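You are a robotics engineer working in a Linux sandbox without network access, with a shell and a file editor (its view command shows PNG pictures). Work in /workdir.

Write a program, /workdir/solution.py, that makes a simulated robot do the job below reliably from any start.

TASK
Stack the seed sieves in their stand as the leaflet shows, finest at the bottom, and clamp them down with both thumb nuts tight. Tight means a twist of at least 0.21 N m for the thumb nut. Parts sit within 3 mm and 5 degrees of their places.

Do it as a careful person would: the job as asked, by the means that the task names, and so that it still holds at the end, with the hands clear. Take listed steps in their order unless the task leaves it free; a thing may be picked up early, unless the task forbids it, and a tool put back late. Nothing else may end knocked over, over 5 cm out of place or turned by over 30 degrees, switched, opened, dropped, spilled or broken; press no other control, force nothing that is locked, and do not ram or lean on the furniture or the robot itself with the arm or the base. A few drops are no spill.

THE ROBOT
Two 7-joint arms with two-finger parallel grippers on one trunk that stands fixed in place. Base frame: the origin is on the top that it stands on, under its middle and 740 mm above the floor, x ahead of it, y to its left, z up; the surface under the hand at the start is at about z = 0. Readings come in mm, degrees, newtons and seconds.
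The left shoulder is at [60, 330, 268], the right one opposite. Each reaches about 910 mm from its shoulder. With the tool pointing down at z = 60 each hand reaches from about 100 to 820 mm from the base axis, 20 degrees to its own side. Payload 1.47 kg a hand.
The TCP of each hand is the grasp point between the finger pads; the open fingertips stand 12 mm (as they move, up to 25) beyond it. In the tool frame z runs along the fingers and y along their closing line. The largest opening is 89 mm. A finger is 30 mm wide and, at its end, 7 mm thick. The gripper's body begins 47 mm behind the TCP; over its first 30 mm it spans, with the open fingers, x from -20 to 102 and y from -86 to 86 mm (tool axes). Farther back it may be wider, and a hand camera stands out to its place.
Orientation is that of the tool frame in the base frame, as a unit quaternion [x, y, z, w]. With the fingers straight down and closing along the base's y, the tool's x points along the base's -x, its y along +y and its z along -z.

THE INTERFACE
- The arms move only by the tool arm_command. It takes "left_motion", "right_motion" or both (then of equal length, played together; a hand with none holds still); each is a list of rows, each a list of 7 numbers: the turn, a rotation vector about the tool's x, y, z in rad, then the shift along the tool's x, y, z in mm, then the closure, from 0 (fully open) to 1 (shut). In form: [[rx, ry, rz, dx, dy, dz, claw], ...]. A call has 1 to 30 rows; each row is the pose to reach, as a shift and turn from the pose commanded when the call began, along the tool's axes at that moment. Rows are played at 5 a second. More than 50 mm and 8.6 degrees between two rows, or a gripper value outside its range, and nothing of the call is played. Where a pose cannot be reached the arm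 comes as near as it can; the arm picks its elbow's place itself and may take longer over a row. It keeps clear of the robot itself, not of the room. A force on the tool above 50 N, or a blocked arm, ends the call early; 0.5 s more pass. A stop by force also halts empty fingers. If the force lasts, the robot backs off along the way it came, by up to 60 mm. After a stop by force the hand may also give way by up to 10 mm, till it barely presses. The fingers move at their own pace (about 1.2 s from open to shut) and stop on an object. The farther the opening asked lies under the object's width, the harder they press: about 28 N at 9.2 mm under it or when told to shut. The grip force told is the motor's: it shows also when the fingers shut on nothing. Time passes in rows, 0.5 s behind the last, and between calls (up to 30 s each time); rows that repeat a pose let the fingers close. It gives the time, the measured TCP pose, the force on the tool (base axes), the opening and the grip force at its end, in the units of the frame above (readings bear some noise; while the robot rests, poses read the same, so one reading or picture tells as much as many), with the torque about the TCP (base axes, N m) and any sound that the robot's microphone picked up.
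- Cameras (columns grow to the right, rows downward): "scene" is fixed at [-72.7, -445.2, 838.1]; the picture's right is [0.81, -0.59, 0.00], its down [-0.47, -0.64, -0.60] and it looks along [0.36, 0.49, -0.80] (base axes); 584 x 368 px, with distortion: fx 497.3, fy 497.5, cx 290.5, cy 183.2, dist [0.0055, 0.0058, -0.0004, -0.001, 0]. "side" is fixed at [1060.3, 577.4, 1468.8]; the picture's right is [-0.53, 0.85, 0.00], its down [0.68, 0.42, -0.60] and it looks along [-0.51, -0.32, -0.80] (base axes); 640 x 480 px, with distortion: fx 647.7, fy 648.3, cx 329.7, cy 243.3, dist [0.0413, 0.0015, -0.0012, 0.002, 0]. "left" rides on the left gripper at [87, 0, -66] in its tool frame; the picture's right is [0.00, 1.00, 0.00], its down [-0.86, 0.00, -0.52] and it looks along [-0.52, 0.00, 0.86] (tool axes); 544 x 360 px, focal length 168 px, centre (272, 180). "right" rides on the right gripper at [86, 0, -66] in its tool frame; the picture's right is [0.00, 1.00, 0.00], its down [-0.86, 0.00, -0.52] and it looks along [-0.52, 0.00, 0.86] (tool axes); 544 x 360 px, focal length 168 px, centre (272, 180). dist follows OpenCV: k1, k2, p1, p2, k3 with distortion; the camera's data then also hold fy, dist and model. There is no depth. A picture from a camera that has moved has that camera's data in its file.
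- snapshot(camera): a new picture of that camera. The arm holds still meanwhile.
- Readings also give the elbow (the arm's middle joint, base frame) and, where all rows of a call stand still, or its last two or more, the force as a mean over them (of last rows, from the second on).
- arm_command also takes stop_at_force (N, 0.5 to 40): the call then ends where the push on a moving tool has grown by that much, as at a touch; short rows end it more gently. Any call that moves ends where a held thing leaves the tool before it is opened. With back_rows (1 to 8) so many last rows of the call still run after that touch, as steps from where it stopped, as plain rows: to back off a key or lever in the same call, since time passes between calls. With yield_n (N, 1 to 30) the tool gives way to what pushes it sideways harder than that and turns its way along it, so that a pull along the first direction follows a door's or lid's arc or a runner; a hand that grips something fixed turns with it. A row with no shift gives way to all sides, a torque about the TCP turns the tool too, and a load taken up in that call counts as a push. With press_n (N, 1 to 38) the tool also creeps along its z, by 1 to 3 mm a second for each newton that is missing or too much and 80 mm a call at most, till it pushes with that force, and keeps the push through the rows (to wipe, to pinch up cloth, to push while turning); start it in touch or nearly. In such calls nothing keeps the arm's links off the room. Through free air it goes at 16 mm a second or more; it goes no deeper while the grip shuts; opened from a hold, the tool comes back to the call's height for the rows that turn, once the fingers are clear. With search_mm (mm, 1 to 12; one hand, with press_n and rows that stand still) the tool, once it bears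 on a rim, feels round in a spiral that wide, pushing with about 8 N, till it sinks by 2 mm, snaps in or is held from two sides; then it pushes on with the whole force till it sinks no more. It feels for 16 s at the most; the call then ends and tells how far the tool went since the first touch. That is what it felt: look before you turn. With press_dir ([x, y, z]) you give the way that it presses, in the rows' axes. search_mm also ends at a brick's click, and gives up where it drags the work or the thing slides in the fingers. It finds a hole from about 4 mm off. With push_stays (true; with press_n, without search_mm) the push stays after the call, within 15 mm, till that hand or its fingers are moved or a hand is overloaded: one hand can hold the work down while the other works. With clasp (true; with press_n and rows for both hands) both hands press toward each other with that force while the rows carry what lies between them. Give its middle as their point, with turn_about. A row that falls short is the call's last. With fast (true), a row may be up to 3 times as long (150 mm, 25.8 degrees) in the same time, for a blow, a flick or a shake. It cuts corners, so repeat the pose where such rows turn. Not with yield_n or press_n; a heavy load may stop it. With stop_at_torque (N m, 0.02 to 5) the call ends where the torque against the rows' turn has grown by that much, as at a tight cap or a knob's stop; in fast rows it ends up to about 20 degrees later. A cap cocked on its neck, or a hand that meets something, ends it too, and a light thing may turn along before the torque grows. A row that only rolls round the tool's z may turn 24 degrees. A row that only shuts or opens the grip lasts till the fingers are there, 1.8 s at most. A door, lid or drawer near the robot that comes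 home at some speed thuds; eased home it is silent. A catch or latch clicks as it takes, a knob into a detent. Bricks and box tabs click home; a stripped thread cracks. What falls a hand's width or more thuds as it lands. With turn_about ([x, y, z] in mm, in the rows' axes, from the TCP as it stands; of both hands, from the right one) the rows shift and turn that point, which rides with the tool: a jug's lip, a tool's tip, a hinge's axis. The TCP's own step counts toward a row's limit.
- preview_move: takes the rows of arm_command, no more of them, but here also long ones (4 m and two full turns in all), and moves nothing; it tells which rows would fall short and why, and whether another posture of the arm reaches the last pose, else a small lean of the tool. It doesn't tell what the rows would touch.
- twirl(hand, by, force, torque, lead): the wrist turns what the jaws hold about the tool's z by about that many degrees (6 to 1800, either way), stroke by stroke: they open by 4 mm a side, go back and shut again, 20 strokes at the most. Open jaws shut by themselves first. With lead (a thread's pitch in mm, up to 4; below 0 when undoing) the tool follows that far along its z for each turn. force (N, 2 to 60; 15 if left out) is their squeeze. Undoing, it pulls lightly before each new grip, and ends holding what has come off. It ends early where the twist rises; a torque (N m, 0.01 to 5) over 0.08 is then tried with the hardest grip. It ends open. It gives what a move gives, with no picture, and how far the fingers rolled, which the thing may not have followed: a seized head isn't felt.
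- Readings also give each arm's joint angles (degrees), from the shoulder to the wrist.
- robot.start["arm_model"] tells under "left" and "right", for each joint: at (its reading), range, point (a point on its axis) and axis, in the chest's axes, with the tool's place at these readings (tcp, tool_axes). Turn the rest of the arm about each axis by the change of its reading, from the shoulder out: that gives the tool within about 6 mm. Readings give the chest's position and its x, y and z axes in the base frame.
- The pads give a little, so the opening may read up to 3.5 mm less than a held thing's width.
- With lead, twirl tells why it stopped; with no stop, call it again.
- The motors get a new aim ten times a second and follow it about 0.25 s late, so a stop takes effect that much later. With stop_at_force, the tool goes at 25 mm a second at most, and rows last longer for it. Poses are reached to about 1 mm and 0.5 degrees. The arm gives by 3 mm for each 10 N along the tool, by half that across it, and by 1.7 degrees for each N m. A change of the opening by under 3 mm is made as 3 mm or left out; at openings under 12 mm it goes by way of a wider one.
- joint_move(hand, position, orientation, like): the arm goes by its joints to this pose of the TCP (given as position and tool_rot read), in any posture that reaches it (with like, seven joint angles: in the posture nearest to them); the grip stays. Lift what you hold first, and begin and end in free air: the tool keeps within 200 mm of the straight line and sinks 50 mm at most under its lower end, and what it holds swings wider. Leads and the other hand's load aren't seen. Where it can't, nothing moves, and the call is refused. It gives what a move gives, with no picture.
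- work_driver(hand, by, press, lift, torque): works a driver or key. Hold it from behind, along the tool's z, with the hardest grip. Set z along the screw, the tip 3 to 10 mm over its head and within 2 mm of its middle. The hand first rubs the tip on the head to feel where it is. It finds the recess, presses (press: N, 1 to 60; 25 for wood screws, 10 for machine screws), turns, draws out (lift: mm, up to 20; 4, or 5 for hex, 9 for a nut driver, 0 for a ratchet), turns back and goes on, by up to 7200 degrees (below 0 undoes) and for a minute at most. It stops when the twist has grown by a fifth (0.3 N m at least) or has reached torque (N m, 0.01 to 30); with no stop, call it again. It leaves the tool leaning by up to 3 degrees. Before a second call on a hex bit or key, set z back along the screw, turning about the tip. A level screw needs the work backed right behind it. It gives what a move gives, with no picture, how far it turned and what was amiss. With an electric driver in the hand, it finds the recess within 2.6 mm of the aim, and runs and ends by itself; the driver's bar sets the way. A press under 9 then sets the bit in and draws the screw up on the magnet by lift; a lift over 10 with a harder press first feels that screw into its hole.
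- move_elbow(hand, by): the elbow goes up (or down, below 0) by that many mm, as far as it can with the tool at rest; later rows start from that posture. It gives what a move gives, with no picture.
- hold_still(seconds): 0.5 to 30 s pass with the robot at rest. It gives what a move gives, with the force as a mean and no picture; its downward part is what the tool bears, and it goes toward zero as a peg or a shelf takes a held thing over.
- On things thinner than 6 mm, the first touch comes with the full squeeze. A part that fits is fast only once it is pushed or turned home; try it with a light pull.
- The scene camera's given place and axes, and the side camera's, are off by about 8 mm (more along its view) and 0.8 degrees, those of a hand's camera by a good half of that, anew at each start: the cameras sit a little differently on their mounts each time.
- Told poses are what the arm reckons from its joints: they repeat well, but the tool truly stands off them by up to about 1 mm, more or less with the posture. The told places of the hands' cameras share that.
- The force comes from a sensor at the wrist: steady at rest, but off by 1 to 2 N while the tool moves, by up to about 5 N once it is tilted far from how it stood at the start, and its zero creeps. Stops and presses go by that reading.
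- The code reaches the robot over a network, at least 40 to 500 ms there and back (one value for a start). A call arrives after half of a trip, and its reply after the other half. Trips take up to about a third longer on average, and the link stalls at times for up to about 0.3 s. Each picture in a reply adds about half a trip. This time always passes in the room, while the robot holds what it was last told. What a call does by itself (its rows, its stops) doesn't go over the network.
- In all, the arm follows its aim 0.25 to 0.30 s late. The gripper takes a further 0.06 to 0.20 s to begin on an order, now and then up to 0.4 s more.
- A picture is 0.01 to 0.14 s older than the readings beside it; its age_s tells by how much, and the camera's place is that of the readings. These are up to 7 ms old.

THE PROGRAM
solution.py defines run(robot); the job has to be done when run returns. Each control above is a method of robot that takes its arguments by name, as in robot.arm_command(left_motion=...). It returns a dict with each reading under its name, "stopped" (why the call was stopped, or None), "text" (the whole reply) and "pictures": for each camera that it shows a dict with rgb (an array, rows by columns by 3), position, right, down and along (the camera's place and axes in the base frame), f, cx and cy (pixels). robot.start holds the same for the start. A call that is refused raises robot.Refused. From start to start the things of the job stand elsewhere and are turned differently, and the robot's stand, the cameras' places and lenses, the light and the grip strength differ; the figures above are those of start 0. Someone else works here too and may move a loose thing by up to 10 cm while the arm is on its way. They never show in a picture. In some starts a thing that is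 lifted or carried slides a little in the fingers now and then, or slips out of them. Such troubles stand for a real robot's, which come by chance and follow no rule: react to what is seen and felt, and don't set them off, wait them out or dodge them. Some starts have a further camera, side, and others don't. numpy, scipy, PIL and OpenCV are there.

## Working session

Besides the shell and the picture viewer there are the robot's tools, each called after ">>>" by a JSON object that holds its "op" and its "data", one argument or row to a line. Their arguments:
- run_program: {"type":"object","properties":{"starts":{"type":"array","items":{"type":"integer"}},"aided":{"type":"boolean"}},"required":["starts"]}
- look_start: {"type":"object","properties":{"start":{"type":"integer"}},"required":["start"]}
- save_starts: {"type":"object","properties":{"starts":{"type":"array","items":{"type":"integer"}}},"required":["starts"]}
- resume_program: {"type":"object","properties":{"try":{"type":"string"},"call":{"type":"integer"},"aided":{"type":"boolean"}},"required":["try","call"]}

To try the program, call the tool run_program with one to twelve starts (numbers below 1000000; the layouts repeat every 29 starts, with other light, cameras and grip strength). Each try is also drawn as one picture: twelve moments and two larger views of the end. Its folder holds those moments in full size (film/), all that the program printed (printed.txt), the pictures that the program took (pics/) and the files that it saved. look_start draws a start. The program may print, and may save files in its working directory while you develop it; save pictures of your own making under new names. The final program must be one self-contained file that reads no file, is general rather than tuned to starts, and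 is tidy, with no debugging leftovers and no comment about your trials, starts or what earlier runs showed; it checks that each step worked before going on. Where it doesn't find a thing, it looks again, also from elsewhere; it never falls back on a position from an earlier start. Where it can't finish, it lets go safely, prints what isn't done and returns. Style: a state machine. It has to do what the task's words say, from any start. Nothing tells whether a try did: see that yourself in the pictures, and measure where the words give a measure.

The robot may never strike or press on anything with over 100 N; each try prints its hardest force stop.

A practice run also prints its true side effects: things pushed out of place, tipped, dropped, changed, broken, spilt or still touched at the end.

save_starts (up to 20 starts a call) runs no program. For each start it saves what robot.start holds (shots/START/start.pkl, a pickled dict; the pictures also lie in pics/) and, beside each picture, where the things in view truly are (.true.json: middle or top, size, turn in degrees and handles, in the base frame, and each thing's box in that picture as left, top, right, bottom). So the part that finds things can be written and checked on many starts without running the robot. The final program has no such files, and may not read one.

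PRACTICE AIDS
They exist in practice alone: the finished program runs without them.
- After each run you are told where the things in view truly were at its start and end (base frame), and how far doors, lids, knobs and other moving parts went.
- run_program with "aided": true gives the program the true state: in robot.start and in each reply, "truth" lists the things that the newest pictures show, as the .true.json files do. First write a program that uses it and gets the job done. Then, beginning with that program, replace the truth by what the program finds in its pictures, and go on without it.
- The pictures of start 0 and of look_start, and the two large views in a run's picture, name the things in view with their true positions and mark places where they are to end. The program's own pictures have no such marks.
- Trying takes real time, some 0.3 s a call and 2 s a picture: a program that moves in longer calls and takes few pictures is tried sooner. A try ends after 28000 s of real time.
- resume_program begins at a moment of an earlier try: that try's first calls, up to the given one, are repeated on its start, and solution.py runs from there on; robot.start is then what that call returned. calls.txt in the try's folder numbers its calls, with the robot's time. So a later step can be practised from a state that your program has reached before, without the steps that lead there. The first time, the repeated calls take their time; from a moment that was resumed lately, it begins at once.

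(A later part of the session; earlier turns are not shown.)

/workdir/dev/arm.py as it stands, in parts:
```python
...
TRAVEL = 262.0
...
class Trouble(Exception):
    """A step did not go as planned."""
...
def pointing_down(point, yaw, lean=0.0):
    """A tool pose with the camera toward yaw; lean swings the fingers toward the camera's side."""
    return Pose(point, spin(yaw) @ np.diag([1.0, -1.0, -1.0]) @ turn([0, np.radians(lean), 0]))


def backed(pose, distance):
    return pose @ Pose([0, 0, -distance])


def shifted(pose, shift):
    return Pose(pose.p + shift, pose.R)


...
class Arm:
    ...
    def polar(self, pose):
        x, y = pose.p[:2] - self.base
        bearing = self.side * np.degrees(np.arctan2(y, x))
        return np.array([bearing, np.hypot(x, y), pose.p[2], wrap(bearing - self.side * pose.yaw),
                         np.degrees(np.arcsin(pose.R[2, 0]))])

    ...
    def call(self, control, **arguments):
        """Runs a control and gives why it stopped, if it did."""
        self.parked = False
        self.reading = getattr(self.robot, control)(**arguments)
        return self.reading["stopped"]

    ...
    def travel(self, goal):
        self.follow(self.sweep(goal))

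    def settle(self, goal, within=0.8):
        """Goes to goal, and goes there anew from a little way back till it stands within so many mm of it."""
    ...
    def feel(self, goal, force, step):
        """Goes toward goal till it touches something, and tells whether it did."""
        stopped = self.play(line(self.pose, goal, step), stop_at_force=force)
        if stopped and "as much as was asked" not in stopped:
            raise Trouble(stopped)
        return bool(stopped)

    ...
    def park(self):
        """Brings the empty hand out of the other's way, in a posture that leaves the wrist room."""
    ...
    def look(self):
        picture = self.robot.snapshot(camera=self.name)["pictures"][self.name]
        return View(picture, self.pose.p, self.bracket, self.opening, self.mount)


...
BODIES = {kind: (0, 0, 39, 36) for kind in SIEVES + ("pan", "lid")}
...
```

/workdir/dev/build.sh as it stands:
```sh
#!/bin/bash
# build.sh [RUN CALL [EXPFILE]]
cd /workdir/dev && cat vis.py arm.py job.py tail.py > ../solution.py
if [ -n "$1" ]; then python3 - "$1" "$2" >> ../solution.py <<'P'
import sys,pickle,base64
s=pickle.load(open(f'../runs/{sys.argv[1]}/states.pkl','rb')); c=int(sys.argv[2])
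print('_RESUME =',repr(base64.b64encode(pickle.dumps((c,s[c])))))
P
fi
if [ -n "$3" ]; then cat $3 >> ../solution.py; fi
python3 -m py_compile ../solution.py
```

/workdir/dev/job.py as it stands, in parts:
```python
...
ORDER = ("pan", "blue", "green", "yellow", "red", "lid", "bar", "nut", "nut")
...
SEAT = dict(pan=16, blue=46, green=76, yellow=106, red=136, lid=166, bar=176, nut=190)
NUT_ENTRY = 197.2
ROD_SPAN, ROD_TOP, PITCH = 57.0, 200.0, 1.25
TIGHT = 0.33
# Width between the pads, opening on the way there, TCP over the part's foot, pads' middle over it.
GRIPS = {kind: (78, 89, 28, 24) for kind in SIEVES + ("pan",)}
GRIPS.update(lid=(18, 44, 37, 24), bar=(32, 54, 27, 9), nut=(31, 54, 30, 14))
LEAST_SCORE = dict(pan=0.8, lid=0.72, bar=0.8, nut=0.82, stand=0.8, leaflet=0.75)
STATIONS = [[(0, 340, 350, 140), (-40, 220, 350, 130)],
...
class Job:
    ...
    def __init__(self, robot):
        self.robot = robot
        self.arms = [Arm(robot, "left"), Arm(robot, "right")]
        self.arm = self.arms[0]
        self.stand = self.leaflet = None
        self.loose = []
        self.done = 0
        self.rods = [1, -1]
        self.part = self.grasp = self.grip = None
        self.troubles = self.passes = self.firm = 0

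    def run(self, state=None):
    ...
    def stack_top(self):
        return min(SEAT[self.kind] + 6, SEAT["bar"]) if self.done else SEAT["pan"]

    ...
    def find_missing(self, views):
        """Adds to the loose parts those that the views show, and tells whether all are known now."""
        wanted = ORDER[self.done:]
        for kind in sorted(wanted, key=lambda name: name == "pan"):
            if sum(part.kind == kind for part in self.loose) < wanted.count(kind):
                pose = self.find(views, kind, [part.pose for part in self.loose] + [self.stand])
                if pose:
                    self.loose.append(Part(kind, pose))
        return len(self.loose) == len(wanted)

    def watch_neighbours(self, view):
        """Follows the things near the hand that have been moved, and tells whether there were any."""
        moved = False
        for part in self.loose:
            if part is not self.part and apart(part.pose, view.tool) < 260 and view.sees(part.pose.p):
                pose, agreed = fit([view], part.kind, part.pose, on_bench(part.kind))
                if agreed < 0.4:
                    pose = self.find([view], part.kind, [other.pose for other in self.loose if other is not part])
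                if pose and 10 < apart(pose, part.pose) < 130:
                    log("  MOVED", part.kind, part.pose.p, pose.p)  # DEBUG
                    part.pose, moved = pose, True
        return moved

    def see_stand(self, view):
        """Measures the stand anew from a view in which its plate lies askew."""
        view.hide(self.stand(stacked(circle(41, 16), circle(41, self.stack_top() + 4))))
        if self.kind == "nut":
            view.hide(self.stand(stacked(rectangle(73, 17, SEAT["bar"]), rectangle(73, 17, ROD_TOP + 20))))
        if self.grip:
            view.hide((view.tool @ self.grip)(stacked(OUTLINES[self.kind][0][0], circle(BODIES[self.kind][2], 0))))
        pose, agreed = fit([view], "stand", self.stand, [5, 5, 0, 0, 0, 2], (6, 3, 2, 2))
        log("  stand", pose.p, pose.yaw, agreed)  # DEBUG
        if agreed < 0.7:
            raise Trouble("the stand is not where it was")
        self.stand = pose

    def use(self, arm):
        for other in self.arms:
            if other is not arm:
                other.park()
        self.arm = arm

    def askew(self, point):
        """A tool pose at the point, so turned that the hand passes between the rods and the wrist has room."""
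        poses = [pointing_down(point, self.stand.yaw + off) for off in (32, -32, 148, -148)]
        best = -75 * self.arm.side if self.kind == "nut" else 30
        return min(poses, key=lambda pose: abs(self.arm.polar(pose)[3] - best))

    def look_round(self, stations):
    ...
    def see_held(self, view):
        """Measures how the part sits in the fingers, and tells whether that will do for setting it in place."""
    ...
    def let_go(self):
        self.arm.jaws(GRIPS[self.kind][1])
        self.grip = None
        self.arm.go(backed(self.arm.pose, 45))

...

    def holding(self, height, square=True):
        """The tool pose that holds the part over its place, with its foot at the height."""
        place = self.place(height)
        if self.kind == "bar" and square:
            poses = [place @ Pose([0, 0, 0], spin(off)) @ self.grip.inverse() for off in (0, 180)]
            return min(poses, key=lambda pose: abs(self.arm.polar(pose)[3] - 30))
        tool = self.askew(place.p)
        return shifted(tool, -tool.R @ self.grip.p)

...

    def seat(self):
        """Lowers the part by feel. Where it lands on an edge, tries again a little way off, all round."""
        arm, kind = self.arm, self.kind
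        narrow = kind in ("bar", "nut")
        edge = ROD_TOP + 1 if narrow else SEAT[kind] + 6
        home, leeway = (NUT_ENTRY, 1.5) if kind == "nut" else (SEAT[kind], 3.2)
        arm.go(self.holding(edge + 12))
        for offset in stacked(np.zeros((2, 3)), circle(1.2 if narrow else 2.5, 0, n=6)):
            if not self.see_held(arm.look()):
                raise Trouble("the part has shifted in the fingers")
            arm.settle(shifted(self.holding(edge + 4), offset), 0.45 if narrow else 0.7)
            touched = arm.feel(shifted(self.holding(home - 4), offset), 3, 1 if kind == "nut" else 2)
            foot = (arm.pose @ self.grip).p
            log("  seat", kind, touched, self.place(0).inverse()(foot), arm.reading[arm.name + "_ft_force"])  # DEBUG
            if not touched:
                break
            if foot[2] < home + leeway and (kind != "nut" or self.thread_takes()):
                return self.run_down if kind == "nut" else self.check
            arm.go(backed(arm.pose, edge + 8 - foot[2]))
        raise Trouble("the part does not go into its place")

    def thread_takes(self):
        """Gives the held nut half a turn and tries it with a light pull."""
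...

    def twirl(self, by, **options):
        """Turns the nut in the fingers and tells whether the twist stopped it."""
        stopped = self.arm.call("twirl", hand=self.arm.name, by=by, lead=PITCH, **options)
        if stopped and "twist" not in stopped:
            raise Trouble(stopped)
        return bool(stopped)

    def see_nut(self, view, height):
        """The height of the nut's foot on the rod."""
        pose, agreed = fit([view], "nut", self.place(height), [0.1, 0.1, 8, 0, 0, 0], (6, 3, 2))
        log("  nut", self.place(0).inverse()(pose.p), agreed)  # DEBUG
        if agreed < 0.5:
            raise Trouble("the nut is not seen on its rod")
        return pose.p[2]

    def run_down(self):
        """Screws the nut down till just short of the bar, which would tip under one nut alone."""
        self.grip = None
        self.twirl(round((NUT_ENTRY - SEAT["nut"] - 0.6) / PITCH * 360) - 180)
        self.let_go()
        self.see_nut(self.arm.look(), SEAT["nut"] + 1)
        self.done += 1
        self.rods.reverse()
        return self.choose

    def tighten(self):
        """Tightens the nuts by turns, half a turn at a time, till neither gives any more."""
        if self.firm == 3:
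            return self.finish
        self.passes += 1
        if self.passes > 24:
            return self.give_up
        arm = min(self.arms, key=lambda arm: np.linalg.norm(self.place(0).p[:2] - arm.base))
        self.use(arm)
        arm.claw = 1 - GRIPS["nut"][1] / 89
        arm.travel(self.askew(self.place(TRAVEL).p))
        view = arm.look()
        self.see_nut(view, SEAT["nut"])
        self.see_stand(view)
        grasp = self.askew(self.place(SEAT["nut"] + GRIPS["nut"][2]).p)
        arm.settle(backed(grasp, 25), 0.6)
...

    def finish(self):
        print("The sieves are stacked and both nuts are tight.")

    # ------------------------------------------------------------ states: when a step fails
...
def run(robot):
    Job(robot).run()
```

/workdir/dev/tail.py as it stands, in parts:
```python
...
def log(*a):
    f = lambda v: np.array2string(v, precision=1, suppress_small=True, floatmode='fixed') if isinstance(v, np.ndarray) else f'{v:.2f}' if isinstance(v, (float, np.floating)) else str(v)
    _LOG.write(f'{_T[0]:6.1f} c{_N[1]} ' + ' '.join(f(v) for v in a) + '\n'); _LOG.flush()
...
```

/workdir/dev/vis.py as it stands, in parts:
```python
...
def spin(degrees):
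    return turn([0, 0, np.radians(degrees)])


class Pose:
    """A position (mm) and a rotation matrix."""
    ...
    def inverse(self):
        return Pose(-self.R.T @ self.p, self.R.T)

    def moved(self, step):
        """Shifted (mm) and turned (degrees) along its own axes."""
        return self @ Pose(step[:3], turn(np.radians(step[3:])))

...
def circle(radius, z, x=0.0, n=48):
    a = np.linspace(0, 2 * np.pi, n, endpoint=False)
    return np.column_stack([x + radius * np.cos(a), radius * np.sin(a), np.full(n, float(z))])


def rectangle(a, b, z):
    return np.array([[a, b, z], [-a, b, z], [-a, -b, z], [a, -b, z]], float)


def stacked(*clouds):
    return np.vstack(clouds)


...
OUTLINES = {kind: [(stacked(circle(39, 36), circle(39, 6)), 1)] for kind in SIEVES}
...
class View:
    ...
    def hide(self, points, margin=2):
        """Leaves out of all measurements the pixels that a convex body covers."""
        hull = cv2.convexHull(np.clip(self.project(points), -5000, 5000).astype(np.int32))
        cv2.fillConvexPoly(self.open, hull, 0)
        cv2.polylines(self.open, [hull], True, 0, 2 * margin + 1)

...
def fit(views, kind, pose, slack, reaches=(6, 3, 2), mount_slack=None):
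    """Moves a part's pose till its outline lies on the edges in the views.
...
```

View /tmp/m.png

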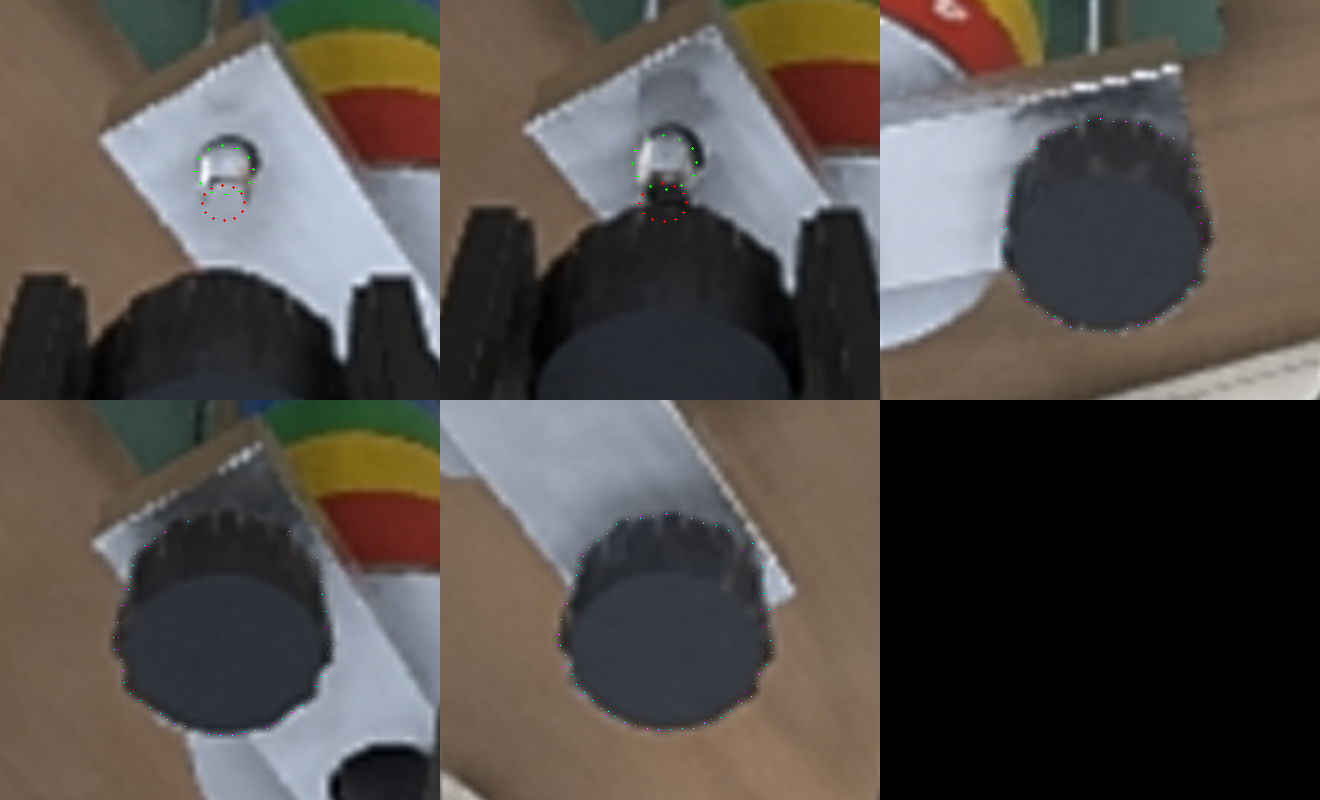

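```bash
cd /workdir/dev; df -h /workdir | tail -1; du -sh ../runs; python3 - <<'E'
s=open('job.py').read()
def rep(a,b):
    global s
    assert s.count(a)==1,(s.count(a),a)
    s=s.replace(a,b)
rep("stand=0.8, leaflet","stand=0.7, leaflet")
a=s.index("    def see_stand(self, view):"); b=s.index("    def use(self, arm):")
s=s[:a]+'''    def hide_stack(self, view):
        view.hide(self.stand(stacked(circle(41, 16), circle(41, self.stack_top() + 4))))
        if self.kind == "nut":
            view.hide(self.stand(stacked(rectangle(73, 17, SEAT["bar"]), rectangle(73, 17, ROD_TOP + 15))))

    def see_stand(self, views):
        """Measures the stand anew, past the stack and the held part."""
        for view in views:
            self.hide_stack(view)
            view.hide((view.tool @ self.grip)(stacked(OUTLINES[self.kind][0][0], circle(BODIES[self.kind][2], 0))))
        pose, agreed = fit(views, "stand", self.stand, [5, 5, 0, 0, 0, 2], (6, 3, 2, 2))
        log("  stand", pose.p, pose.yaw, agreed)  # DEBUG
        if agreed < 0.7:
            raise Trouble("the stand is not where it was")
        self.stand = pose

'''+s[b:]
rep('''        wanted = ORDER[self.done:]
''','''        wanted = ORDER[self.done:]
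        for view in views:
            self.hide_stack(view)
''')
rep('''        moved = False
''','''        moved = False
        self.hide_stack(view)
''')
rep('''    def askew(self, point):
        """A tool pose at the point, so turned that the hand passes between the rods and the wrist has room."""
        poses = [pointing_down(point, self.stand.yaw + off) for off in (32, -32, 148, -148)]
        best = -75 * self.arm.side if self.kind == "nut" else 30
        return min(poses, key=lambda pose: abs(self.arm.polar(pose)[3] - best))
''','''    def askew(self, point, twist=30):
        """A tool pose at the point, near the twist, so turned that the hand passes between the rods."""
        poses = [pointing_down(point, self.stand.yaw + off) for off in (32, -32, 148, -148)]
        return min(poses, key=lambda pose: abs(self.arm.polar(pose)[3] - twist))
''')
a=s.index("    def holding(self, height, square=True):"); b=s.index("    def seat(self):")
s=s[:a]+'''    def holding(self, height):
        """The tool pose that holds the part over its place, with its foot at the height."""
        place = self.place(height)
        if self.kind == "bar":
            poses = [place @ Pose([0, 0, 0], spin(off)) @ self.grip.inverse() for off in (0, 180)]
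            return min(poses, key=lambda pose: abs(self.arm.polar(pose)[3] - 30))
        tool = self.askew(place.p, -90 * self.arm.side if self.kind == "nut" else 30)
        return shifted(tool, -tool.R @ self.grip.p)

    def carry(self):
        """Brings the part over the stand. For the rods, the stand is measured from two opposite sides."""
        arm, views = self.arm, []
        if self.done == ORDER.index("nut"):
            self.rods.sort(key=lambda side: np.linalg.norm(self.stand([side * ROD_SPAN, 0, 0])[:2] - arm.base))
        stations = [self.holding(HOVER)]
        if self.kind in ("bar", "nut"):
            last = self.askew(self.stand([0, 0, TRAVEL + 10]), -90 * arm.side)
            stations = [last.moved([0, 0, 0, 0, 0, 180]), last]
        for station in stations:
            arm.travel(station)
            views.append(arm.look())
            if not self.see_held(views[-1]):
                raise Trouble("the part has shifted in the fingers")
        self.see_stand(views)
        arm.travel(self.holding(HOVER))
        return self.seat

'''+s[b:]
rep("ROD_SPAN, ROD_TOP, PITCH = 57.0, 200.0, 1.25\n","ROD_SPAN, ROD_TOP, PITCH = 57.0, 200.0, 1.25\nHOVER = 232.0\n")
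a=s.index("    def twirl(self, by"); b=s.index("    def finish(self):")
s=s[:a]+'''    def twirl(self, by, **options):
        """Turns the nut between the fingers. Gives how far they rolled, and whether the twist stopped them."""
        rolled = 0.0
        while by - rolled >= 10:
            stopped = self.arm.call("twirl", hand=self.arm.name, by=round(by - rolled), lead=PITCH, **options)
            rolled += max(1.0, self.arm.reading["fingers rolled"])
            if stopped:
                if "twist" not in stopped:
                    raise Trouble(stopped)
                return rolled, True
        return rolled, False

    def see_nut(self, slack):
        """Where the nut is on its rod."""
        pose, agreed = fit([self.arm.look()], "nut", self.place(SEAT["nut"]), slack + [0, 0, 0], (8, 5, 3, 2))
        log("  nut", self.place(0).inverse()(pose.p), agreed)  # DEBUG
        if agreed < 0.4:
            raise Trouble("the nut is not seen on its rod")
        return pose.p

    def run_down(self):
        """Screws the nut down till just short of the bar, which would tip under one nut alone."""
        self.grip = None
        self.twirl((NUT_ENTRY - SEAT["nut"] - 0.3) / PITCH * 360 - 180)
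        self.let_go()
        self.see_nut([0.5, 0.5, 5])
        self.done += 1
        self.rods.reverse()
        return self.choose

    def tighten(self):
        """Tightens the nuts alternately, till one is tight and the other then gives no more."""
        self.passes += 1
        if self.passes > 16:
            return self.give_up
        arm = min(self.arms, key=lambda arm: np.linalg.norm(self.place(0).p[:2] - arm.base))
        self.use(arm)
        arm.claw = 1 - GRIPS["nut"][1] / 89
        arm.travel(self.askew(self.place(TRAVEL).p, -90 * arm.side))
        grasp = self.askew(self.see_nut([3, 3, 0]) + [0, 0, GRIPS["nut"][2]], -90 * arm.side)
        arm.settle(backed(grasp, 25), 0.7)
        if arm.feel(grasp, 6, 4):
            raise Trouble("the fingers met something over the nut")
        other_tight, self.tight = self.tight, False
        rolled, self.tight = self.twirl(300, torque=TIGHT)
        self.let_go()
        self.see_nut([0.5, 0.5, 5])
        self.rods.reverse()
        return self.finish if other_tight and self.tight and rolled < 25 else self.choose

'''+s[b:]
rep('''    def finish(self):
''','''    def finish(self):
        self.arm.park()
''')
rep("self.troubles = self.passes = self.firm = 0\n","self.troubles = self.passes = 0\n        self.tight = False\n")
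open('job.py','w').write(s)
E
cat > exp1.py <<'E'
def _EXP(job):
    job.grip = job.arm.pose.inverse() @ Pose(job.arm.pose([0.4, 0.4, 30.4]), spin(job.arm.pose.yaw)); arm = job.arm
    for a in job.arms: a.calibrated = True
    job.carry()
    arm.settle(job.holding(205), 0.45); arm.feel(job.holding(193), 3, 1); log('foot', (arm.pose @ job.grip).p)
    home = arm.pose; log('pull without turn', arm.feel(backed(home, 4), 3, 1), arm.pose.p - home.p)
    arm.settle(shifted(job.holding(205), [2.5, 0, 0]), 0.45); arm.feel(shifted(job.holding(193), [2.5, 0, 0]), 3, 1); log('foot', (arm.pose @ job.grip).p)
    log('on top', job.thread_takes())
    job.run(job.carry)
E
./build.sh 017_start4 252 exp1.py
```

```text
/dev/vda        252G  2.2G   79G   3% /
654M	../runs
```

>>> {"op": "resume_program", "data": {
  "try": "017_start4",
  "call": 252,
  "aided": true
}}

```text
start 4: the program ran to its end; ended at 658 s after 162 calls; force stops 0; side effects: none; picture: runs/021_start4/film.png
truly, at the start (base frame, mm): catch pan middle [481.0, -235.0, 18.0], turned 176.0 degrees; blue seed sieve middle [304.0, 309.0, 18.0], turned -78.0 degrees; green seed sieve middle [418.0, -73.0, 18.0], turned -104.0 degrees; yellow seed sieve middle [417.0, 251.0, 18.0], turned -90.0 degrees; red seed sieve middle [193.0, -100.0, 18.0], turned 89.0 degrees; sieve lid middle [481.0, 382.0, 18.0], turned -148.0 degrees; clamp bar middle [203.0, 119.0, 7.0], turned -178.0 degrees; thumb nut middle [394.0, -155.0, 12.0], turned 81.0 degrees; thumb nut middle [513.0, 288.0, 12.0], turned -75.0 degrees; sieve stand middle [370.0, 100.0, 100.0], turned -90.0 degrees; seed sieve leaflet middle [674.0, 207.0, 133.0], turned -83.0 degrees
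truly, at the end (base frame, mm): catch pan middle [370.0, 100.0, 34.0], turned -166.0 degrees; blue seed sieve middle [370.0, 100.0, 64.0], turned -109.0 degrees; green seed sieve middle [371.0, 100.0, 94.0], turned -116.0 degrees; yellow seed sieve middle [370.0, 100.0, 124.0], turned -98.0 degrees; red seed sieve middle [371.0, 100.0, 154.0], turned 58.0 degrees; sieve lid middle [371.0, 99.0, 183.0], turned -166.0 degrees; clamp bar middle [370.0, 100.0, 183.0], turned 90.0 degrees; thumb nut middle [370.0, 43.0, 208.0], turned -39.0 degrees; thumb nut middle [369.0, 157.0, 208.0], turned -56.0 degrees
run_down (nut): 1807 is not a number from -1800 to 1800
run_down (nut): 1807 is not a number from -1800 to 1800
not found: nut
Not done: nut, nut, tightening the nuts.
END 7 658
```

```bash
cd /workdir; cut -c1-150 runs/021_start4/log.txt | grep -vE "snap|held|seen|== (choose|take|approach)" | head -70
```

```text
 371.0 c257   stand [369.7  99.6   0.0] -90.06 1.00
 381.1 c263 foot [370.0 157.3 197.0]
 382.3 c264 pull without turn True [0.0 0.0 0.1]
 387.3 c267 foot [372.5 156.7 199.8]
 391.7 c269   pull False [-0.2 -0.5 -0.1] [-0.4  0.5  3.2]
 399.3 c272 on top False
 399.3 c272 == carry nut
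 412.4 c278   stand [369.5 100.0   0.0] -89.85 1.00
 413.9 c279 == seat nut
 418.4 c283   seat nut True [ -0.4   0.6 198.5] [0.5, 0.1, 0.3]
 422.8 c285   pull False [-0.1  0.0 -0.4] [-0.2 -0.4  4.3]
 435.4 c292   seat nut True [ -0.6   0.4 197.2] [0.1, -0.7, 0.2]
 439.5 c294   pull True [ 0.0 -0.1 -0.8] [0.1 0.0 0.0]
 440.7 c295 == run_down nut
 440.7 c296    !! refused twirl 1807 is not a number from -1800 to 1800
 440.7 c296   TROUBLE 1807 is not a number from -1800 to 1800
 440.7 c296 == recover nut
 447.7 c300 == survey nut
 469.8 c312   found stand [369.6  98.7   0.0] -89.48 0.83 0.69
 469.8 c312   found leaflet [571.5 200.7   0.0] 4.59 0.91 0.41
 469.8 c312   found nut [ 393.1 -155.2    0.0] 0.00 0.99 1.00
 494.9 c326   found stand [368.7 100.3   0.0] -89.56 0.80 0.56
 494.9 c326   found leaflet [578.5 193.6   0.0] 7.43 0.97 0.56
 494.9 c326   found nut [ 393.6 -155.4    0.0] 0.00 0.99 1.00
 525.2 c340   found stand [369.8  99.9   0.0] -89.99 0.89 0.58
 525.2 c340   found leaflet [579.1 190.9   0.0] 7.04 0.95 0.63
 525.2 c340   found nut [ 393.7 -155.5    0.0] 0.00 0.99 1.00
 531.2 c343   grasp nut right [-27.6 376.6  30.0  32.4   0.0]
 542.7 c352   grip [ 0.5  0.0 29.9] 31.60
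 545.1 c354 == carry nut
 555.9 c359   stand [369.3  99.7   0.0] -89.51 1.00
 557.5 c360 == seat nut
 562.4 c364   seat nut True [ -0.3  -0.1 197.2] [-0.4, -0.1, -0.7]
 566.5 c366   pull True [-0.5  0.4 -0.7] [0.1 0.0 0.0]
 567.7 c367 == run_down nut
 567.7 c368    !! refused twirl 1807 is not a number from -1800 to 1800
 567.7 c368   TROUBLE 1807 is not a number from -1800 to 1800
 567.7 c368 == recover nut
 574.8 c372 == survey nut
 597.0 c384   found stand [369.6  98.8   0.0] -89.05 0.83 0.65
 597.0 c384   found leaflet [571.2 200.6   0.0] 4.64 0.91 0.40
 622.4 c398   found stand [368.8  99.9   0.0] -89.51 0.80 0.58
 622.4 c398   found leaflet [578.5 193.5   0.0] 7.38 0.96 0.56
 652.2 c412   found stand [369.7  99.7   0.0] -90.10 0.89 0.61
 652.2 c412   found leaflet [579.1 190.7   0.0] 7.03 0.95 0.63
 652.2 c412 == give_up nut
```

```bash
cd /workdir/dev; python3 - <<'E'
s=open('job.py').read()
def rep(a,b):
    global s
    assert s.count(a)==1,(s.count(a),a)
    s=s.replace(a,b)
rep("by=round(by - rolled), lead","by=round(min(by - rolled, 900)), lead")
rep("arm.feel(backed(home, 4), 3, 1)","arm.feel(backed(home, 4), 4, 1)")
a=s.index("    def run_down(self):"); b=s.index("    def finish(self):")
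s=s[:a]+'''    def reach_nut(self):
        """Brings the open fingers of the nearer hand round the nut on the rod."""
        arm = min(self.arms, key=lambda arm: np.linalg.norm(self.place(0).p[:2] - arm.base))
        self.use(arm)
        arm.park()
        arm.claw = 1 - GRIPS["nut"][1] / 89
        arm.travel(self.askew(self.place(TRAVEL + 10).p, -90 * arm.side))
        grasp = self.askew(self.see_nut([2, 2, 2]) + [0, 0, GRIPS["nut"][2]], -90 * arm.side)
        arm.settle(backed(grasp, 25), 0.7)
        if arm.feel(grasp, 6, 4):
            raise Trouble("the fingers met something over the nut")

    def run_down(self):
        """Screws the nut down till just short of the bar, which would tip under one nut alone."""
        height = NUT_ENTRY - PITCH / 2 if self.grip else self.see_nut([0.5, 0.5, 5])[2]
        self.grip = None
        self.twirl((height - SEAT["nut"] - 0.3) / PITCH * 360)
        self.let_go()
        if self.see_nut([0.5, 0.5, 5])[2] > SEAT["nut"] + 3.5:
            raise Trouble("the nut has not come down")
        self.done += 1
        self.rods.reverse()
        return self.choose

    def tighten(self):
        """Tightens the nuts alternately, till one is tight and the other then gives no more."""
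        self.passes += 1
        if self.passes > 16:
            return self.give_up
        self.reach_nut()
        other_tight, self.tight = self.tight, False
        rolled, self.tight = self.twirl(300, torque=TIGHT)
        self.let_go()
        self.see_nut([0.5, 0.5, 5])
        self.rods.reverse()
        return self.finish if other_tight and self.tight and rolled < 25 else self.choose

'''+s[b:]
open('job.py','w').write(s)
E
./build.sh
```

```text
(no output)
```

>>> {"op": "run_program", "data": {
  "starts": [0,1,2,3,5,6,7,8],
  "aided": true
}}

```text
start 0: the program ran to its end; ended at 1097 s after 564 calls; force stops 0; side effects: none; picture: runs/022_start0/film.png
truly, at the start (base frame, mm): catch pan middle [223.0, -302.0, 18.0], turned 163.0 degrees; blue seed sieve middle [220.0, 357.0, 18.0], turned -31.0 degrees; green seed sieve middle [411.0, -99.0, 18.0], turned -44.0 degrees; yellow seed sieve middle [446.0, 312.0, 18.0], turned 69.0 degrees; red seed sieve middle [272.0, -130.0, 18.0], turned -56.0 degrees; sieve lid middle [143.0, 189.0, 18.0], turned 20.0 degrees; clamp bar middle [381.0, 50.0, 7.0], turned -84.0 degrees; thumb nut middle [55.0, -126.0, 12.0], turned 141.0 degrees; thumb nut middle [359.0, 356.0, 12.0], turned -163.0 degrees; seed sieve leaflet middle [604.0, 22.0, 133.0], turned -94.0 degrees; sieve stand middle [270.0, 50.0, 100.0], turned -90.0 degrees
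truly, at the end (base frame, mm): catch pan middle [270.0, 53.0, 34.0], turned -157.0 degrees; blue seed sieve middle [270.0, 53.0, 64.0], turned -58.0 degrees; green seed sieve middle [270.0, 53.0, 93.0], turned 12.0 degrees; yellow seed sieve middle [270.0, 53.0, 123.0], turned 42.0 degrees; red seed sieve middle [270.0, 53.0, 153.0], turned -5.0 degrees; sieve lid middle [270.0, 53.0, 183.0], turned 59.0 degrees; clamp bar middle [270.0, 54.0, 182.0], turned -89.0 degrees; thumb nut middle [270.0, -4.0, 201.0], turned 77.0 degrees; thumb nut middle [270.0, 110.0, 201.0], turned -173.0 degrees
approach (pan): the left arm fell short
recover (pan): the left arm fell short
recover (pan): the left arm fell short
recover (pan): the left arm fell short
approach (pan): the left arm fell short
recover (pan): the left arm fell short
recover (pan): the left arm fell short
recover (pan): the left arm fell short
recover (pan): the left arm fell short
recover (pan): the left arm fell short
choose (pan): the left arm fell short
recover (pan): the left arm fell short
recover (pan): the left arm fell short
recover (pan): the left arm fell short
tighten (nut): it turns too hard, or the strokes slip, at about 0.28 N m
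The sieves are stacked and both nuts are tight.
END 9 1096

start 1: the program ran to its end; ended at 937 s after 474 calls; force stops 0; side effects: none; picture: runs/022_start1/film.png
truly, at the start (base frame, mm): catch pan middle [339.0, -347.0, 18.0], turned 89.0 degrees; blue seed sieve middle [233.0, 282.0, 18.0], turned 46.0 degrees; green seed sieve middle [357.0, -150.0, 18.0], turned 79.0 degrees; yellow seed sieve middle [426.0, 235.0, 18.0], turned -20.0 degrees; red seed sieve middle [106.0, -84.0, 18.0], turned 44.0 degrees; sieve lid middle [454.0, 69.0, 18.0], turned 177.0 degrees; clamp bar middle [125.0, 100.0, 7.0], turned 145.0 degrees; thumb nut middle [81.0, -220.0, 12.0], turned 147.0 degrees; thumb nut middle [343.0, 400.0, 12.0], turned 41.0 degrees; seed sieve leaflet middle [632.0, 18.0, 133.0], turned -96.0 degrees; sieve stand middle [320.0, 50.0, 100.0], turned -90.0 degrees
truly, at the end (base frame, mm): catch pan middle [320.0, 50.0, 34.0], turned 88.0 degrees; blue seed sieve middle [320.0, 50.0, 64.0], turned 36.0 degrees; green seed sieve middle [321.0, 51.0, 94.0], turned 85.0 degrees; yellow seed sieve middle [320.0, 50.0, 123.0], turned -36.0 degrees; red seed sieve middle [320.0, 50.0, 153.0], turned -5.0 degrees; sieve lid middle [319.0, 51.0, 183.0], turned -174.0 degrees; clamp bar middle [320.0, 49.0, 182.0], turned 90.0 degrees; thumb nut middle [320.0, -7.0, 201.0], turned 155.0 degrees; thumb nut middle [320.0, 107.0, 201.0], turned -3.0 degrees
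carry (pan): the part has shifted in the fingers
take (nut): the fingers shut to 0 mm
The sieves are stacked and both nuts are tight.
END 9 937

start 2: the program ran to its end; ended at 981 s after 402 calls; force stops 0; side effects: none; picture: runs/022_start2/film.png
truly, at the start (base frame, mm): catch pan middle [444.0, -311.0, 18.0], turned -126.0 degrees; blue seed sieve middle [325.0, 195.0, 18.0], turned -172.0 degrees; green seed sieve middle [411.0, -166.0, 18.0], turned 72.0 degrees; yellow seed sieve middle [539.0, 134.0, 18.0], turned -95.0 degrees; red seed sieve middle [225.0, -198.0, 18.0], turned 79.0 degrees; sieve lid middle [523.0, -51.0, 18.0], turned -164.0 degrees; clamp bar middle [188.0, 135.0, 7.0], turned -128.0 degrees; thumb nut middle [120.0, -204.0, 12.0], turned 167.0 degrees; thumb nut middle [428.0, 259.0, 12.0], turned 176.0 degrees; sieve stand middle [370.0, 0.0, 100.0], turned -90.0 degrees; seed sieve leaflet middle [711.0, 40.0, 133.0], turned -92.0 degrees
truly, at the end (base frame, mm): catch pan middle [370.0, 0.0, 34.0], turned -99.0 degrees; blue seed sieve middle [370.0, -1.0, 64.0], turned -177.0 degrees; green seed sieve middle [371.0, 0.0, 94.0], turned 76.0 degrees; yellow seed sieve middle [371.0, 0.0, 124.0], turned -101.0 degrees; red seed sieve middle [371.0, 1.0, 153.0], turned 70.0 degrees; sieve lid middle [370.0, 0.0, 183.0], turned -166.0 degrees; clamp bar middle [369.0, 0.0, 182.0], turned -91.0 degrees; thumb nut middle [369.0, -57.0, 201.0], turned -168.0 degrees; thumb nut middle [370.0, 57.0, 201.0], turned 156.0 degrees
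The sieves are stacked and both nuts are tight.
END 9 981

start 3: the program ran to its end; ended at 986 s after 381 calls; force stops 0; side effects: none; picture: runs/022_start3/film.png
truly, at the start (base frame, mm): catch pan middle [220.0, -173.0, 18.0], turned -81.0 degrees; blue seed sieve middle [290.0, 356.0, 18.0], turned -2.0 degrees; green seed sieve middle [517.0, -107.0, 18.0], turned 88.0 degrees; yellow seed sieve middle [539.0, 47.0, 18.0], turned -118.0 degrees; red seed sieve middle [347.0, -154.0, 18.0], turned -15.0 degrees; sieve lid middle [207.0, 193.0, 18.0], turned 57.0 degrees; clamp bar middle [204.0, -17.0, 7.0], turned 102.0 degrees; thumb nut middle [443.0, -265.0, 12.0], turned 162.0 degrees; thumb nut middle [525.0, 213.0, 12.0], turned 62.0 degrees; sieve stand middle [370.0, 0.0, 100.0], turned -90.0 degrees; seed sieve leaflet middle [717.0, 27.0, 133.0], turned -92.0 degrees
truly, at the end (base frame, mm): catch pan middle [370.0, 0.0, 34.0], turned -95.0 degrees; blue seed sieve middle [370.0, 0.0, 64.0], turned -36.0 degrees; green seed sieve middle [370.0, 0.0, 94.0], turned 92.0 degrees; yellow seed sieve middle [370.0, 0.0, 124.0], turned -117.0 degrees; red seed sieve middle [371.0, -1.0, 154.0], turned -12.0 degrees; sieve lid middle [371.0, -1.0, 183.0], turned 70.0 degrees; clamp bar middle [371.0, 0.0, 183.0], turned 90.0 degrees; thumb nut middle [370.0, -57.0, 202.0], turned -162.0 degrees; thumb nut middle [370.0, 57.0, 202.0], turned -18.0 degrees
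run_down (nut): it turns too hard, or the strokes slip, at about 0.43 N m
not found: nut
Not done: nut, tightening the nuts.
END 8 986

start 5: the program ran to its end; ended at 932 s after 458 calls; force stops 0; side effects: none; picture: runs/022_start5/film.png
truly, at the start (base frame, mm): catch pan middle [519.0, -193.0, 18.0], turned 135.0 degrees; blue seed sieve middle [333.0, 423.0, 18.0], turned -87.0 degrees; green seed sieve middle [431.0, -69.0, 18.0], turned 21.0 degrees; yellow seed sieve middle [381.0, 253.0, 18.0], turned -112.0 degrees; red seed sieve middle [230.0, -32.0, 18.0], turned -26.0 degrees; sieve lid middle [182.0, 236.0, 18.0], turned 3.0 degrees; clamp bar middle [207.0, 95.0, 7.0], turned -39.0 degrees; thumb nut middle [348.0, -280.0, 12.0], turned 56.0 degrees; thumb nut middle [270.0, 275.0, 12.0], turned -111.0 degrees; seed sieve leaflet middle [608.0, 157.0, 133.0], turned -88.0 degrees; sieve stand middle [370.0, 100.0, 100.0], turned -90.0 degrees
truly, at the end (base frame, mm): catch pan middle [371.0, 101.0, 34.0], turned 144.0 degrees; blue seed sieve middle [371.0, 100.0, 64.0], turned -134.0 degrees; green seed sieve middle [371.0, 100.0, 94.0], turned 13.0 degrees; yellow seed sieve middle [371.0, 100.0, 123.0], turned -121.0 degrees; red seed sieve middle [371.0, 99.0, 153.0], turned -82.0 degrees; sieve lid middle [370.0, 100.0, 183.0], turned 27.0 degrees; clamp bar middle [370.0, 100.0, 182.0], turned -90.0 degrees; thumb nut middle [370.0, 43.0, 201.0], turned 22.0 degrees; thumb nut middle [370.0, 157.0, 201.0], turned -56.0 degrees
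carry (red): the part has shifted in the fingers
carry (lid): stopped in row 5 (left hand): the held thing left the tool; the commanded pose is now the measured one
The sieves are stacked and both nuts are tight.
END 9 931

start 6: the program ran to its end; ended at 932 s after 443 calls; force stops 0; side effects: none; picture: runs/022_start6/film.png
truly, at the start (base frame, mm): catch pan middle [173.0, -406.0, 18.0], turned 103.0 degrees; blue seed sieve middle [294.0, 171.0, 18.0], turned 98.0 degrees; green seed sieve middle [425.0, -260.0, 18.0], turned 15.0 degrees; yellow seed sieve middle [438.0, 133.0, 18.0], turned 49.0 degrees; red seed sieve middle [148.0, -197.0, 18.0], turned -130.0 degrees; sieve lid middle [163.0, 18.0, 18.0], turned 96.0 degrees; clamp bar middle [480.0, -120.0, 7.0], turned -63.0 degrees; thumb nut middle [351.0, -357.0, 12.0], turned 98.0 degrees; thumb nut middle [359.0, 323.0, 12.0], turned 88.0 degrees; seed sieve leaflet middle [639.0, -4.0, 133.0], turned -90.0 degrees; sieve stand middle [320.0, -50.0, 100.0], turned -90.0 degrees
truly, at the end (base frame, mm): catch pan middle [321.0, -51.0, 34.0], turned -164.0 degrees; blue seed sieve middle [321.0, -51.0, 63.0], turned 106.0 degrees; green seed sieve middle [321.0, -50.0, 93.0], turned 31.0 degrees; yellow seed sieve middle [321.0, -50.0, 123.0], turned 56.0 degrees; red seed sieve middle [321.0, -50.0, 153.0], turned -160.0 degrees; sieve lid middle [321.0, -50.0, 183.0], turned 140.0 degrees; clamp bar middle [321.0, -50.0, 182.0], turned -90.0 degrees; thumb nut middle [320.0, -107.0, 201.0], turned -58.0 degrees; thumb nut middle [320.0, 7.0, 201.0], turned 87.0 degrees
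move_aside (red): stopped in row 6 (right hand): the held thing left the tool; the commanded pose is now the measured one
The sieves are stacked and both nuts are tight.
END 9 932

start 7: the program ran to its end; ended at 288 s after 148 calls; force stops 0; side effects: none; picture: runs/022_start7/film.png
truly, at the start (base frame, mm): catch pan middle [248.0, -401.0, 18.0], turned 104.0 degrees; blue seed sieve middle [350.0, 265.0, 18.0], turned 90.0 degrees; green seed sieve middle [454.0, -202.0, 18.0], turned 104.0 degrees; yellow seed sieve middle [396.0, 119.0, 18.0], turned 138.0 degrees; red seed sieve middle [340.0, -216.0, 18.0], turned 87.0 degrees; sieve lid middle [260.0, 107.0, 18.0], turned 101.0 degrees; clamp bar middle [183.0, -117.0, 7.0], turned 85.0 degrees; thumb nut middle [308.0, -306.0, 12.0], turned 105.0 degrees; thumb nut middle [424.0, 216.0, 12.0], turned 85.0 degrees; sieve stand middle [370.0, -50.0, 100.0], turned -90.0 degrees; seed sieve leaflet middle [625.0, -148.0, 133.0], turned -93.0 degrees
truly, at the end (base frame, mm): catch pan middle [370.0, -51.0, 34.0], turned 154.0 degrees; blue seed sieve middle [371.0, -51.0, 64.0], turned 81.0 degrees; green seed sieve middle [454.0, -202.0, 18.0], turned 104.0 degrees; yellow seed sieve middle [396.0, 119.0, 18.0], turned 138.0 degrees; red seed sieve middle [340.0, -216.0, 18.0], turned 87.0 degrees; sieve lid middle [260.0, 107.0, 18.0], turned 101.0 degrees; clamp bar middle [183.0, -117.0, 7.0], turned 85.0 degrees; thumb nut middle [308.0, -306.0, 12.0], turned 105.0 degrees; thumb nut middle [424.0, 216.0, 12.0], turned 85.0 degrees
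seat (blue): stopped in row 4 (left hand): the held thing left the tool; the commanded pose is now the measured one
not found: blue
Not done: blue, green, yellow, red, lid, bar, nut, nut, tightening the nuts.
END 1 287

start 8: the program ran to its end; ended at 3313 s after 1956 calls; force stops 0; side effects: none; picture: runs/022_start8/film.png
truly, at the start (base frame, mm): catch pan middle [424.0, -334.0, 18.0], turned -118.0 degrees; blue seed sieve middle [156.0, 194.0, 18.0], turned -15.0 degrees; green seed sieve middle [413.0, -161.0, 18.0], turned 35.0 degrees; yellow seed sieve middle [466.0, 189.0, 18.0], turned 58.0 degrees; red seed sieve middle [291.0, -244.0, 18.0], turned -64.0 degrees; sieve lid middle [340.0, 161.0, 18.0], turned 77.0 degrees; clamp bar middle [137.0, -19.0, 7.0], turned -107.0 degrees; thumb nut middle [274.0, -365.0, 12.0], turned 71.0 degrees; thumb nut middle [323.0, 332.0, 12.0], turned -59.0 degrees; seed sieve leaflet middle [668.0, -18.0, 133.0], turned -84.0 degrees; sieve stand middle [370.0, 0.0, 100.0], turned -90.0 degrees
truly, at the end (base frame, mm): catch pan middle [370.0, 1.0, 34.0], turned -90.0 degrees; blue seed sieve middle [370.0, 1.0, 63.0], turned 18.0 degrees; green seed sieve middle [369.0, 0.0, 93.0], turned 38.0 degrees; yellow seed sieve middle [369.0, 0.0, 123.0], turned 48.0 degrees; red seed sieve middle [369.0, 0.0, 153.0], turned -55.0 degrees; sieve lid middle [369.0, 0.0, 183.0], turned 67.0 degrees; clamp bar middle [370.0, 1.0, 182.0], turned -90.0 degrees; thumb nut middle [369.0, -57.0, 201.0], turned -59.0 degrees; thumb nut middle [369.0, 57.0, 201.0], turned 126.0 degrees
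seat (nut): the part does not go into its place
seat (nut): the part does not go into its place
seat (nut): the part does not go into its place
seat (nut): the part does not go into its place
seat (nut): the part does not go into its place
seat (nut): the part does not go into its place
seat (nut): the part does not go into its place
seat (nut): the part does not go into its place
seat (nut): the part does not go into its place
seat (nut): the part does not go into its place
seat (nut): the part does not go into its place
seat (nut): the part does not go into its place
seat (nut): the part does not go into its place
seat (nut): the part does not go into its place
seat (nut): the part does not go into its place
seat (nut): the part does not go into its place
seat (nut): the part does not go into its place
seat (nut): the part does not go into its place
seat (nut): the part does not go into its place
seat (nut): the part does not go into its place
seat (nut): the part does not go into its place
The sieves are stacked and both nuts are tight.
END 9 3312
```

```bash
cd /workdir; cat > dev/around.sh <<'E'
#!/bin/bash
# around.sh RUN N(before) M(after) [which]
grep -v "snap [0-9]* $" /workdir/runs/$1/log.txt | cut -c1-${W:-210} | grep -m ${4:-1} -B $2 -A $3 "${P:-TROUBLE}"
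E
chmod +x dev/around.sh; echo S0; W=330 dev/around.sh 022_start0 5 8; echo S1; dev/around.sh 022_start1 7 0; echo; P="fingers shut" dev/around.sh 022_start1 20 3; echo S8; dev/around.sh 022_start8 40 0 | grep -v snap
```

```text
S0
  96.5 c53   grasp pan left [-75.6 653.4  28.0  38.4   0.0]
  96.5 c53 == approach pan
 106.3 c56    snap 15 truth [223.0, -302.0, 18.0] y163.0 t0 
 106.3 c56   seen [ 222.3 -303.9    0.0] 0.00 0.77
 107.4 c57    ! arm_command left hand out of reach, approached as far as the arm can: row 2 (row 2: the arm would meet the other arm; short by 19.0 mm and 0.0 degrees)
 107.4 c57   TROUBLE the left arm fell short
 107.4 c57 == recover pan
 111.1 c60    ! arm_command left hand out of reach, approached as far as the arm can: row 2 (row 2: the arm is stretched; short by 20.0 mm and 0.0 degrees)
 111.1 c60   TROUBLE the left arm fell short
 111.1 c60 == recover pan
 112.0 c61    ! arm_command left hand out of reach, approached as far as the arm can: row 1 (row 1: the arm is stretched; short by 18.0 mm and 0.0 degrees)
 112.0 c61   TROUBLE the left arm fell short
 112.0 c61 == recover pan
 112.9 c62    ! arm_command left hand out of reach, approached as far as the arm can: row 1 (row 1: the arm is stretched; short by 14.0 mm and 0.0 degrees)
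S1
 108.9 c59    snap 18 truth [340.0, -347.0, 18.0] y88.0 t0 
 108.9 c59   grip [-0.5  0.0 28.4] 77.30
 111.3 c61    snap 19 truth [339.0, -348.0, 245.0] y87.0 t1 
 111.3 c61   held [ 4.9 -0.3 -3.4] 0.34 0.36 77.30
 111.3 c61 == carry pan
 115.1 c63    snap 20 truth [318.0, 51.0, 244.0] y122.0 t1 
 115.1 c63   held [-0.4 -0.9 -0.0] 3.30 0.37 77.30
 115.1 c63   TROUBLE the part has shifted in the fingers

 418.5 c281    snap 86 truth [319.0, 107.0, 225.0] y117.0 t0 
 418.5 c281   held [ 0.3  0.1 -0.0] 0.27 0.94 31.80
 422.4 c283   seat nut True [  0.0   0.8 196.9] [2.2, -2.4, -0.8]
 426.8 c285   pull True [ 0.5  0.5 -0.7] [ 0.1 -0.1  0.0]
 428.0 c286 == run_down nut
 492.5 c287    ! twirl fingers rolled: 900.0 | strokes: 6
 556.8 c288    ! twirl fingers rolled: 900.0 | strokes: 6
 559.9 c291    snap 87 truth [320.0, 107.0, 202.0] y-62.0 t0 
 559.9 c291   nut [  0.1   0.3 190.4] 0.96
 559.9 c291 == choose nut
 563.9 c326   grasp nut right [-80.1 115.2  33.0  21.9 -15.0]
 563.9 c326 == approach nut
 572.0 c328    snap 88 truth [81.0, -220.0, 12.0] y147.0 t0 
 572.0 c328   seen [  81.5 -220.4    0.0] 0.00 1.00
 574.6 c330    snap 89 truth [81.0, -220.0, 12.0] y147.0 t0 
 574.6 c330   seen [  81.2 -220.4    0.0] 0.00 1.00
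 577.1 c332    ! arm_command right hand out of reach, approached as far as the arm can: row 1 (row 1: the arm would meet the robot's body; short by 5.0 mm and 0.0 degrees)
 577.1 c333    snap 90 truth [81.0, -220.0, 12.0] y147.0 t0 
 577.1 c333   seen [  81.3 -220.2    0.0] 0.00 0.98
 577.1 c333 == take nut
 579.3 c334   TROUBLE the fingers shut to 0 mm
 579.3 c334 == recover nut
 587.4 c338 == survey nut
 593.7 c341    snap 91 truth [320.0, 107.0, 202.0] y-62.0 t0 
S8
 578.7 c314   seen [320.0 332.4   0.0] 0.00 0.95
 586.1 c319   seen [320.1 332.6   0.0] 0.00 0.71
 586.1 c319 == take nut
 588.2 c321   grip [-0.1  0.0 30.6] 31.90
 590.7 c323   held [-0.1  0.8 -0.0] 0.36 1.00 31.90
 590.7 c323 == carry nut
 594.8 c325   held [-0.0  0.1 -0.0] 0.36 1.00 31.90
 601.8 c328   held [-0.0  0.0 -0.0] 0.36 0.82 31.90
 601.8 c328   stand [368.2   1.3   0.0] -89.98 1.00
 603.5 c329 == seat nut
 604.8 c331   held [ 0.1  0.1 -0.0] 0.36 0.97 31.90
 613.8 c336   seat nut True [  0.0  -0.1 199.5] [-0.2, 0.3, 0.8]
 615.1 c338   held [-0.0 -0.0  0.0] 0.36 1.00 31.90
 618.9 c340   seat nut True [  0.1   0.2 199.7] [-0.1, 0.1, 0.5]
 620.2 c342   held [ 0.0 -0.0  0.0] 0.36 1.00 31.90
 624.3 c344   seat nut True [ -0.1   1.2 199.5] [-0.4, 0.3, 0.4]
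 625.6 c346   held [-0.0 -0.0  0.0] 0.36 1.00 31.90
 629.2 c348   seat nut True [ -1.1   0.5 199.8] [-0.5, 0.3, 0.6]
 630.5 c350   held [ 0.0  0.0 -0.0] 0.36 1.00 31.90
 634.5 c352   seat nut True [ -1.2  -0.8 199.6] [-0.4, 0.3, 0.6]
 635.7 c354   held [ 0.0  0.0 -0.0] 0.36 1.00 31.90
 644.5 c359   seat nut True [  0.1  -0.7 199.7] [-0.2, 0.1, 0.6]
 645.8 c361   held [-0.0 -0.0  0.0] 0.36 1.00 31.90
 654.8 c366   seat nut True [  1.5  -0.2 199.8] [-0.5, 0.2, 0.7]
 656.0 c368   held [-0.0 -0.0  0.0] 0.36 1.00 31.90
 660.1 c370   seat nut True [  0.8   0.6 199.9] [-0.4, 0.4, 0.7]
 661.3 c371   TROUBLE the part does not go into its place
```

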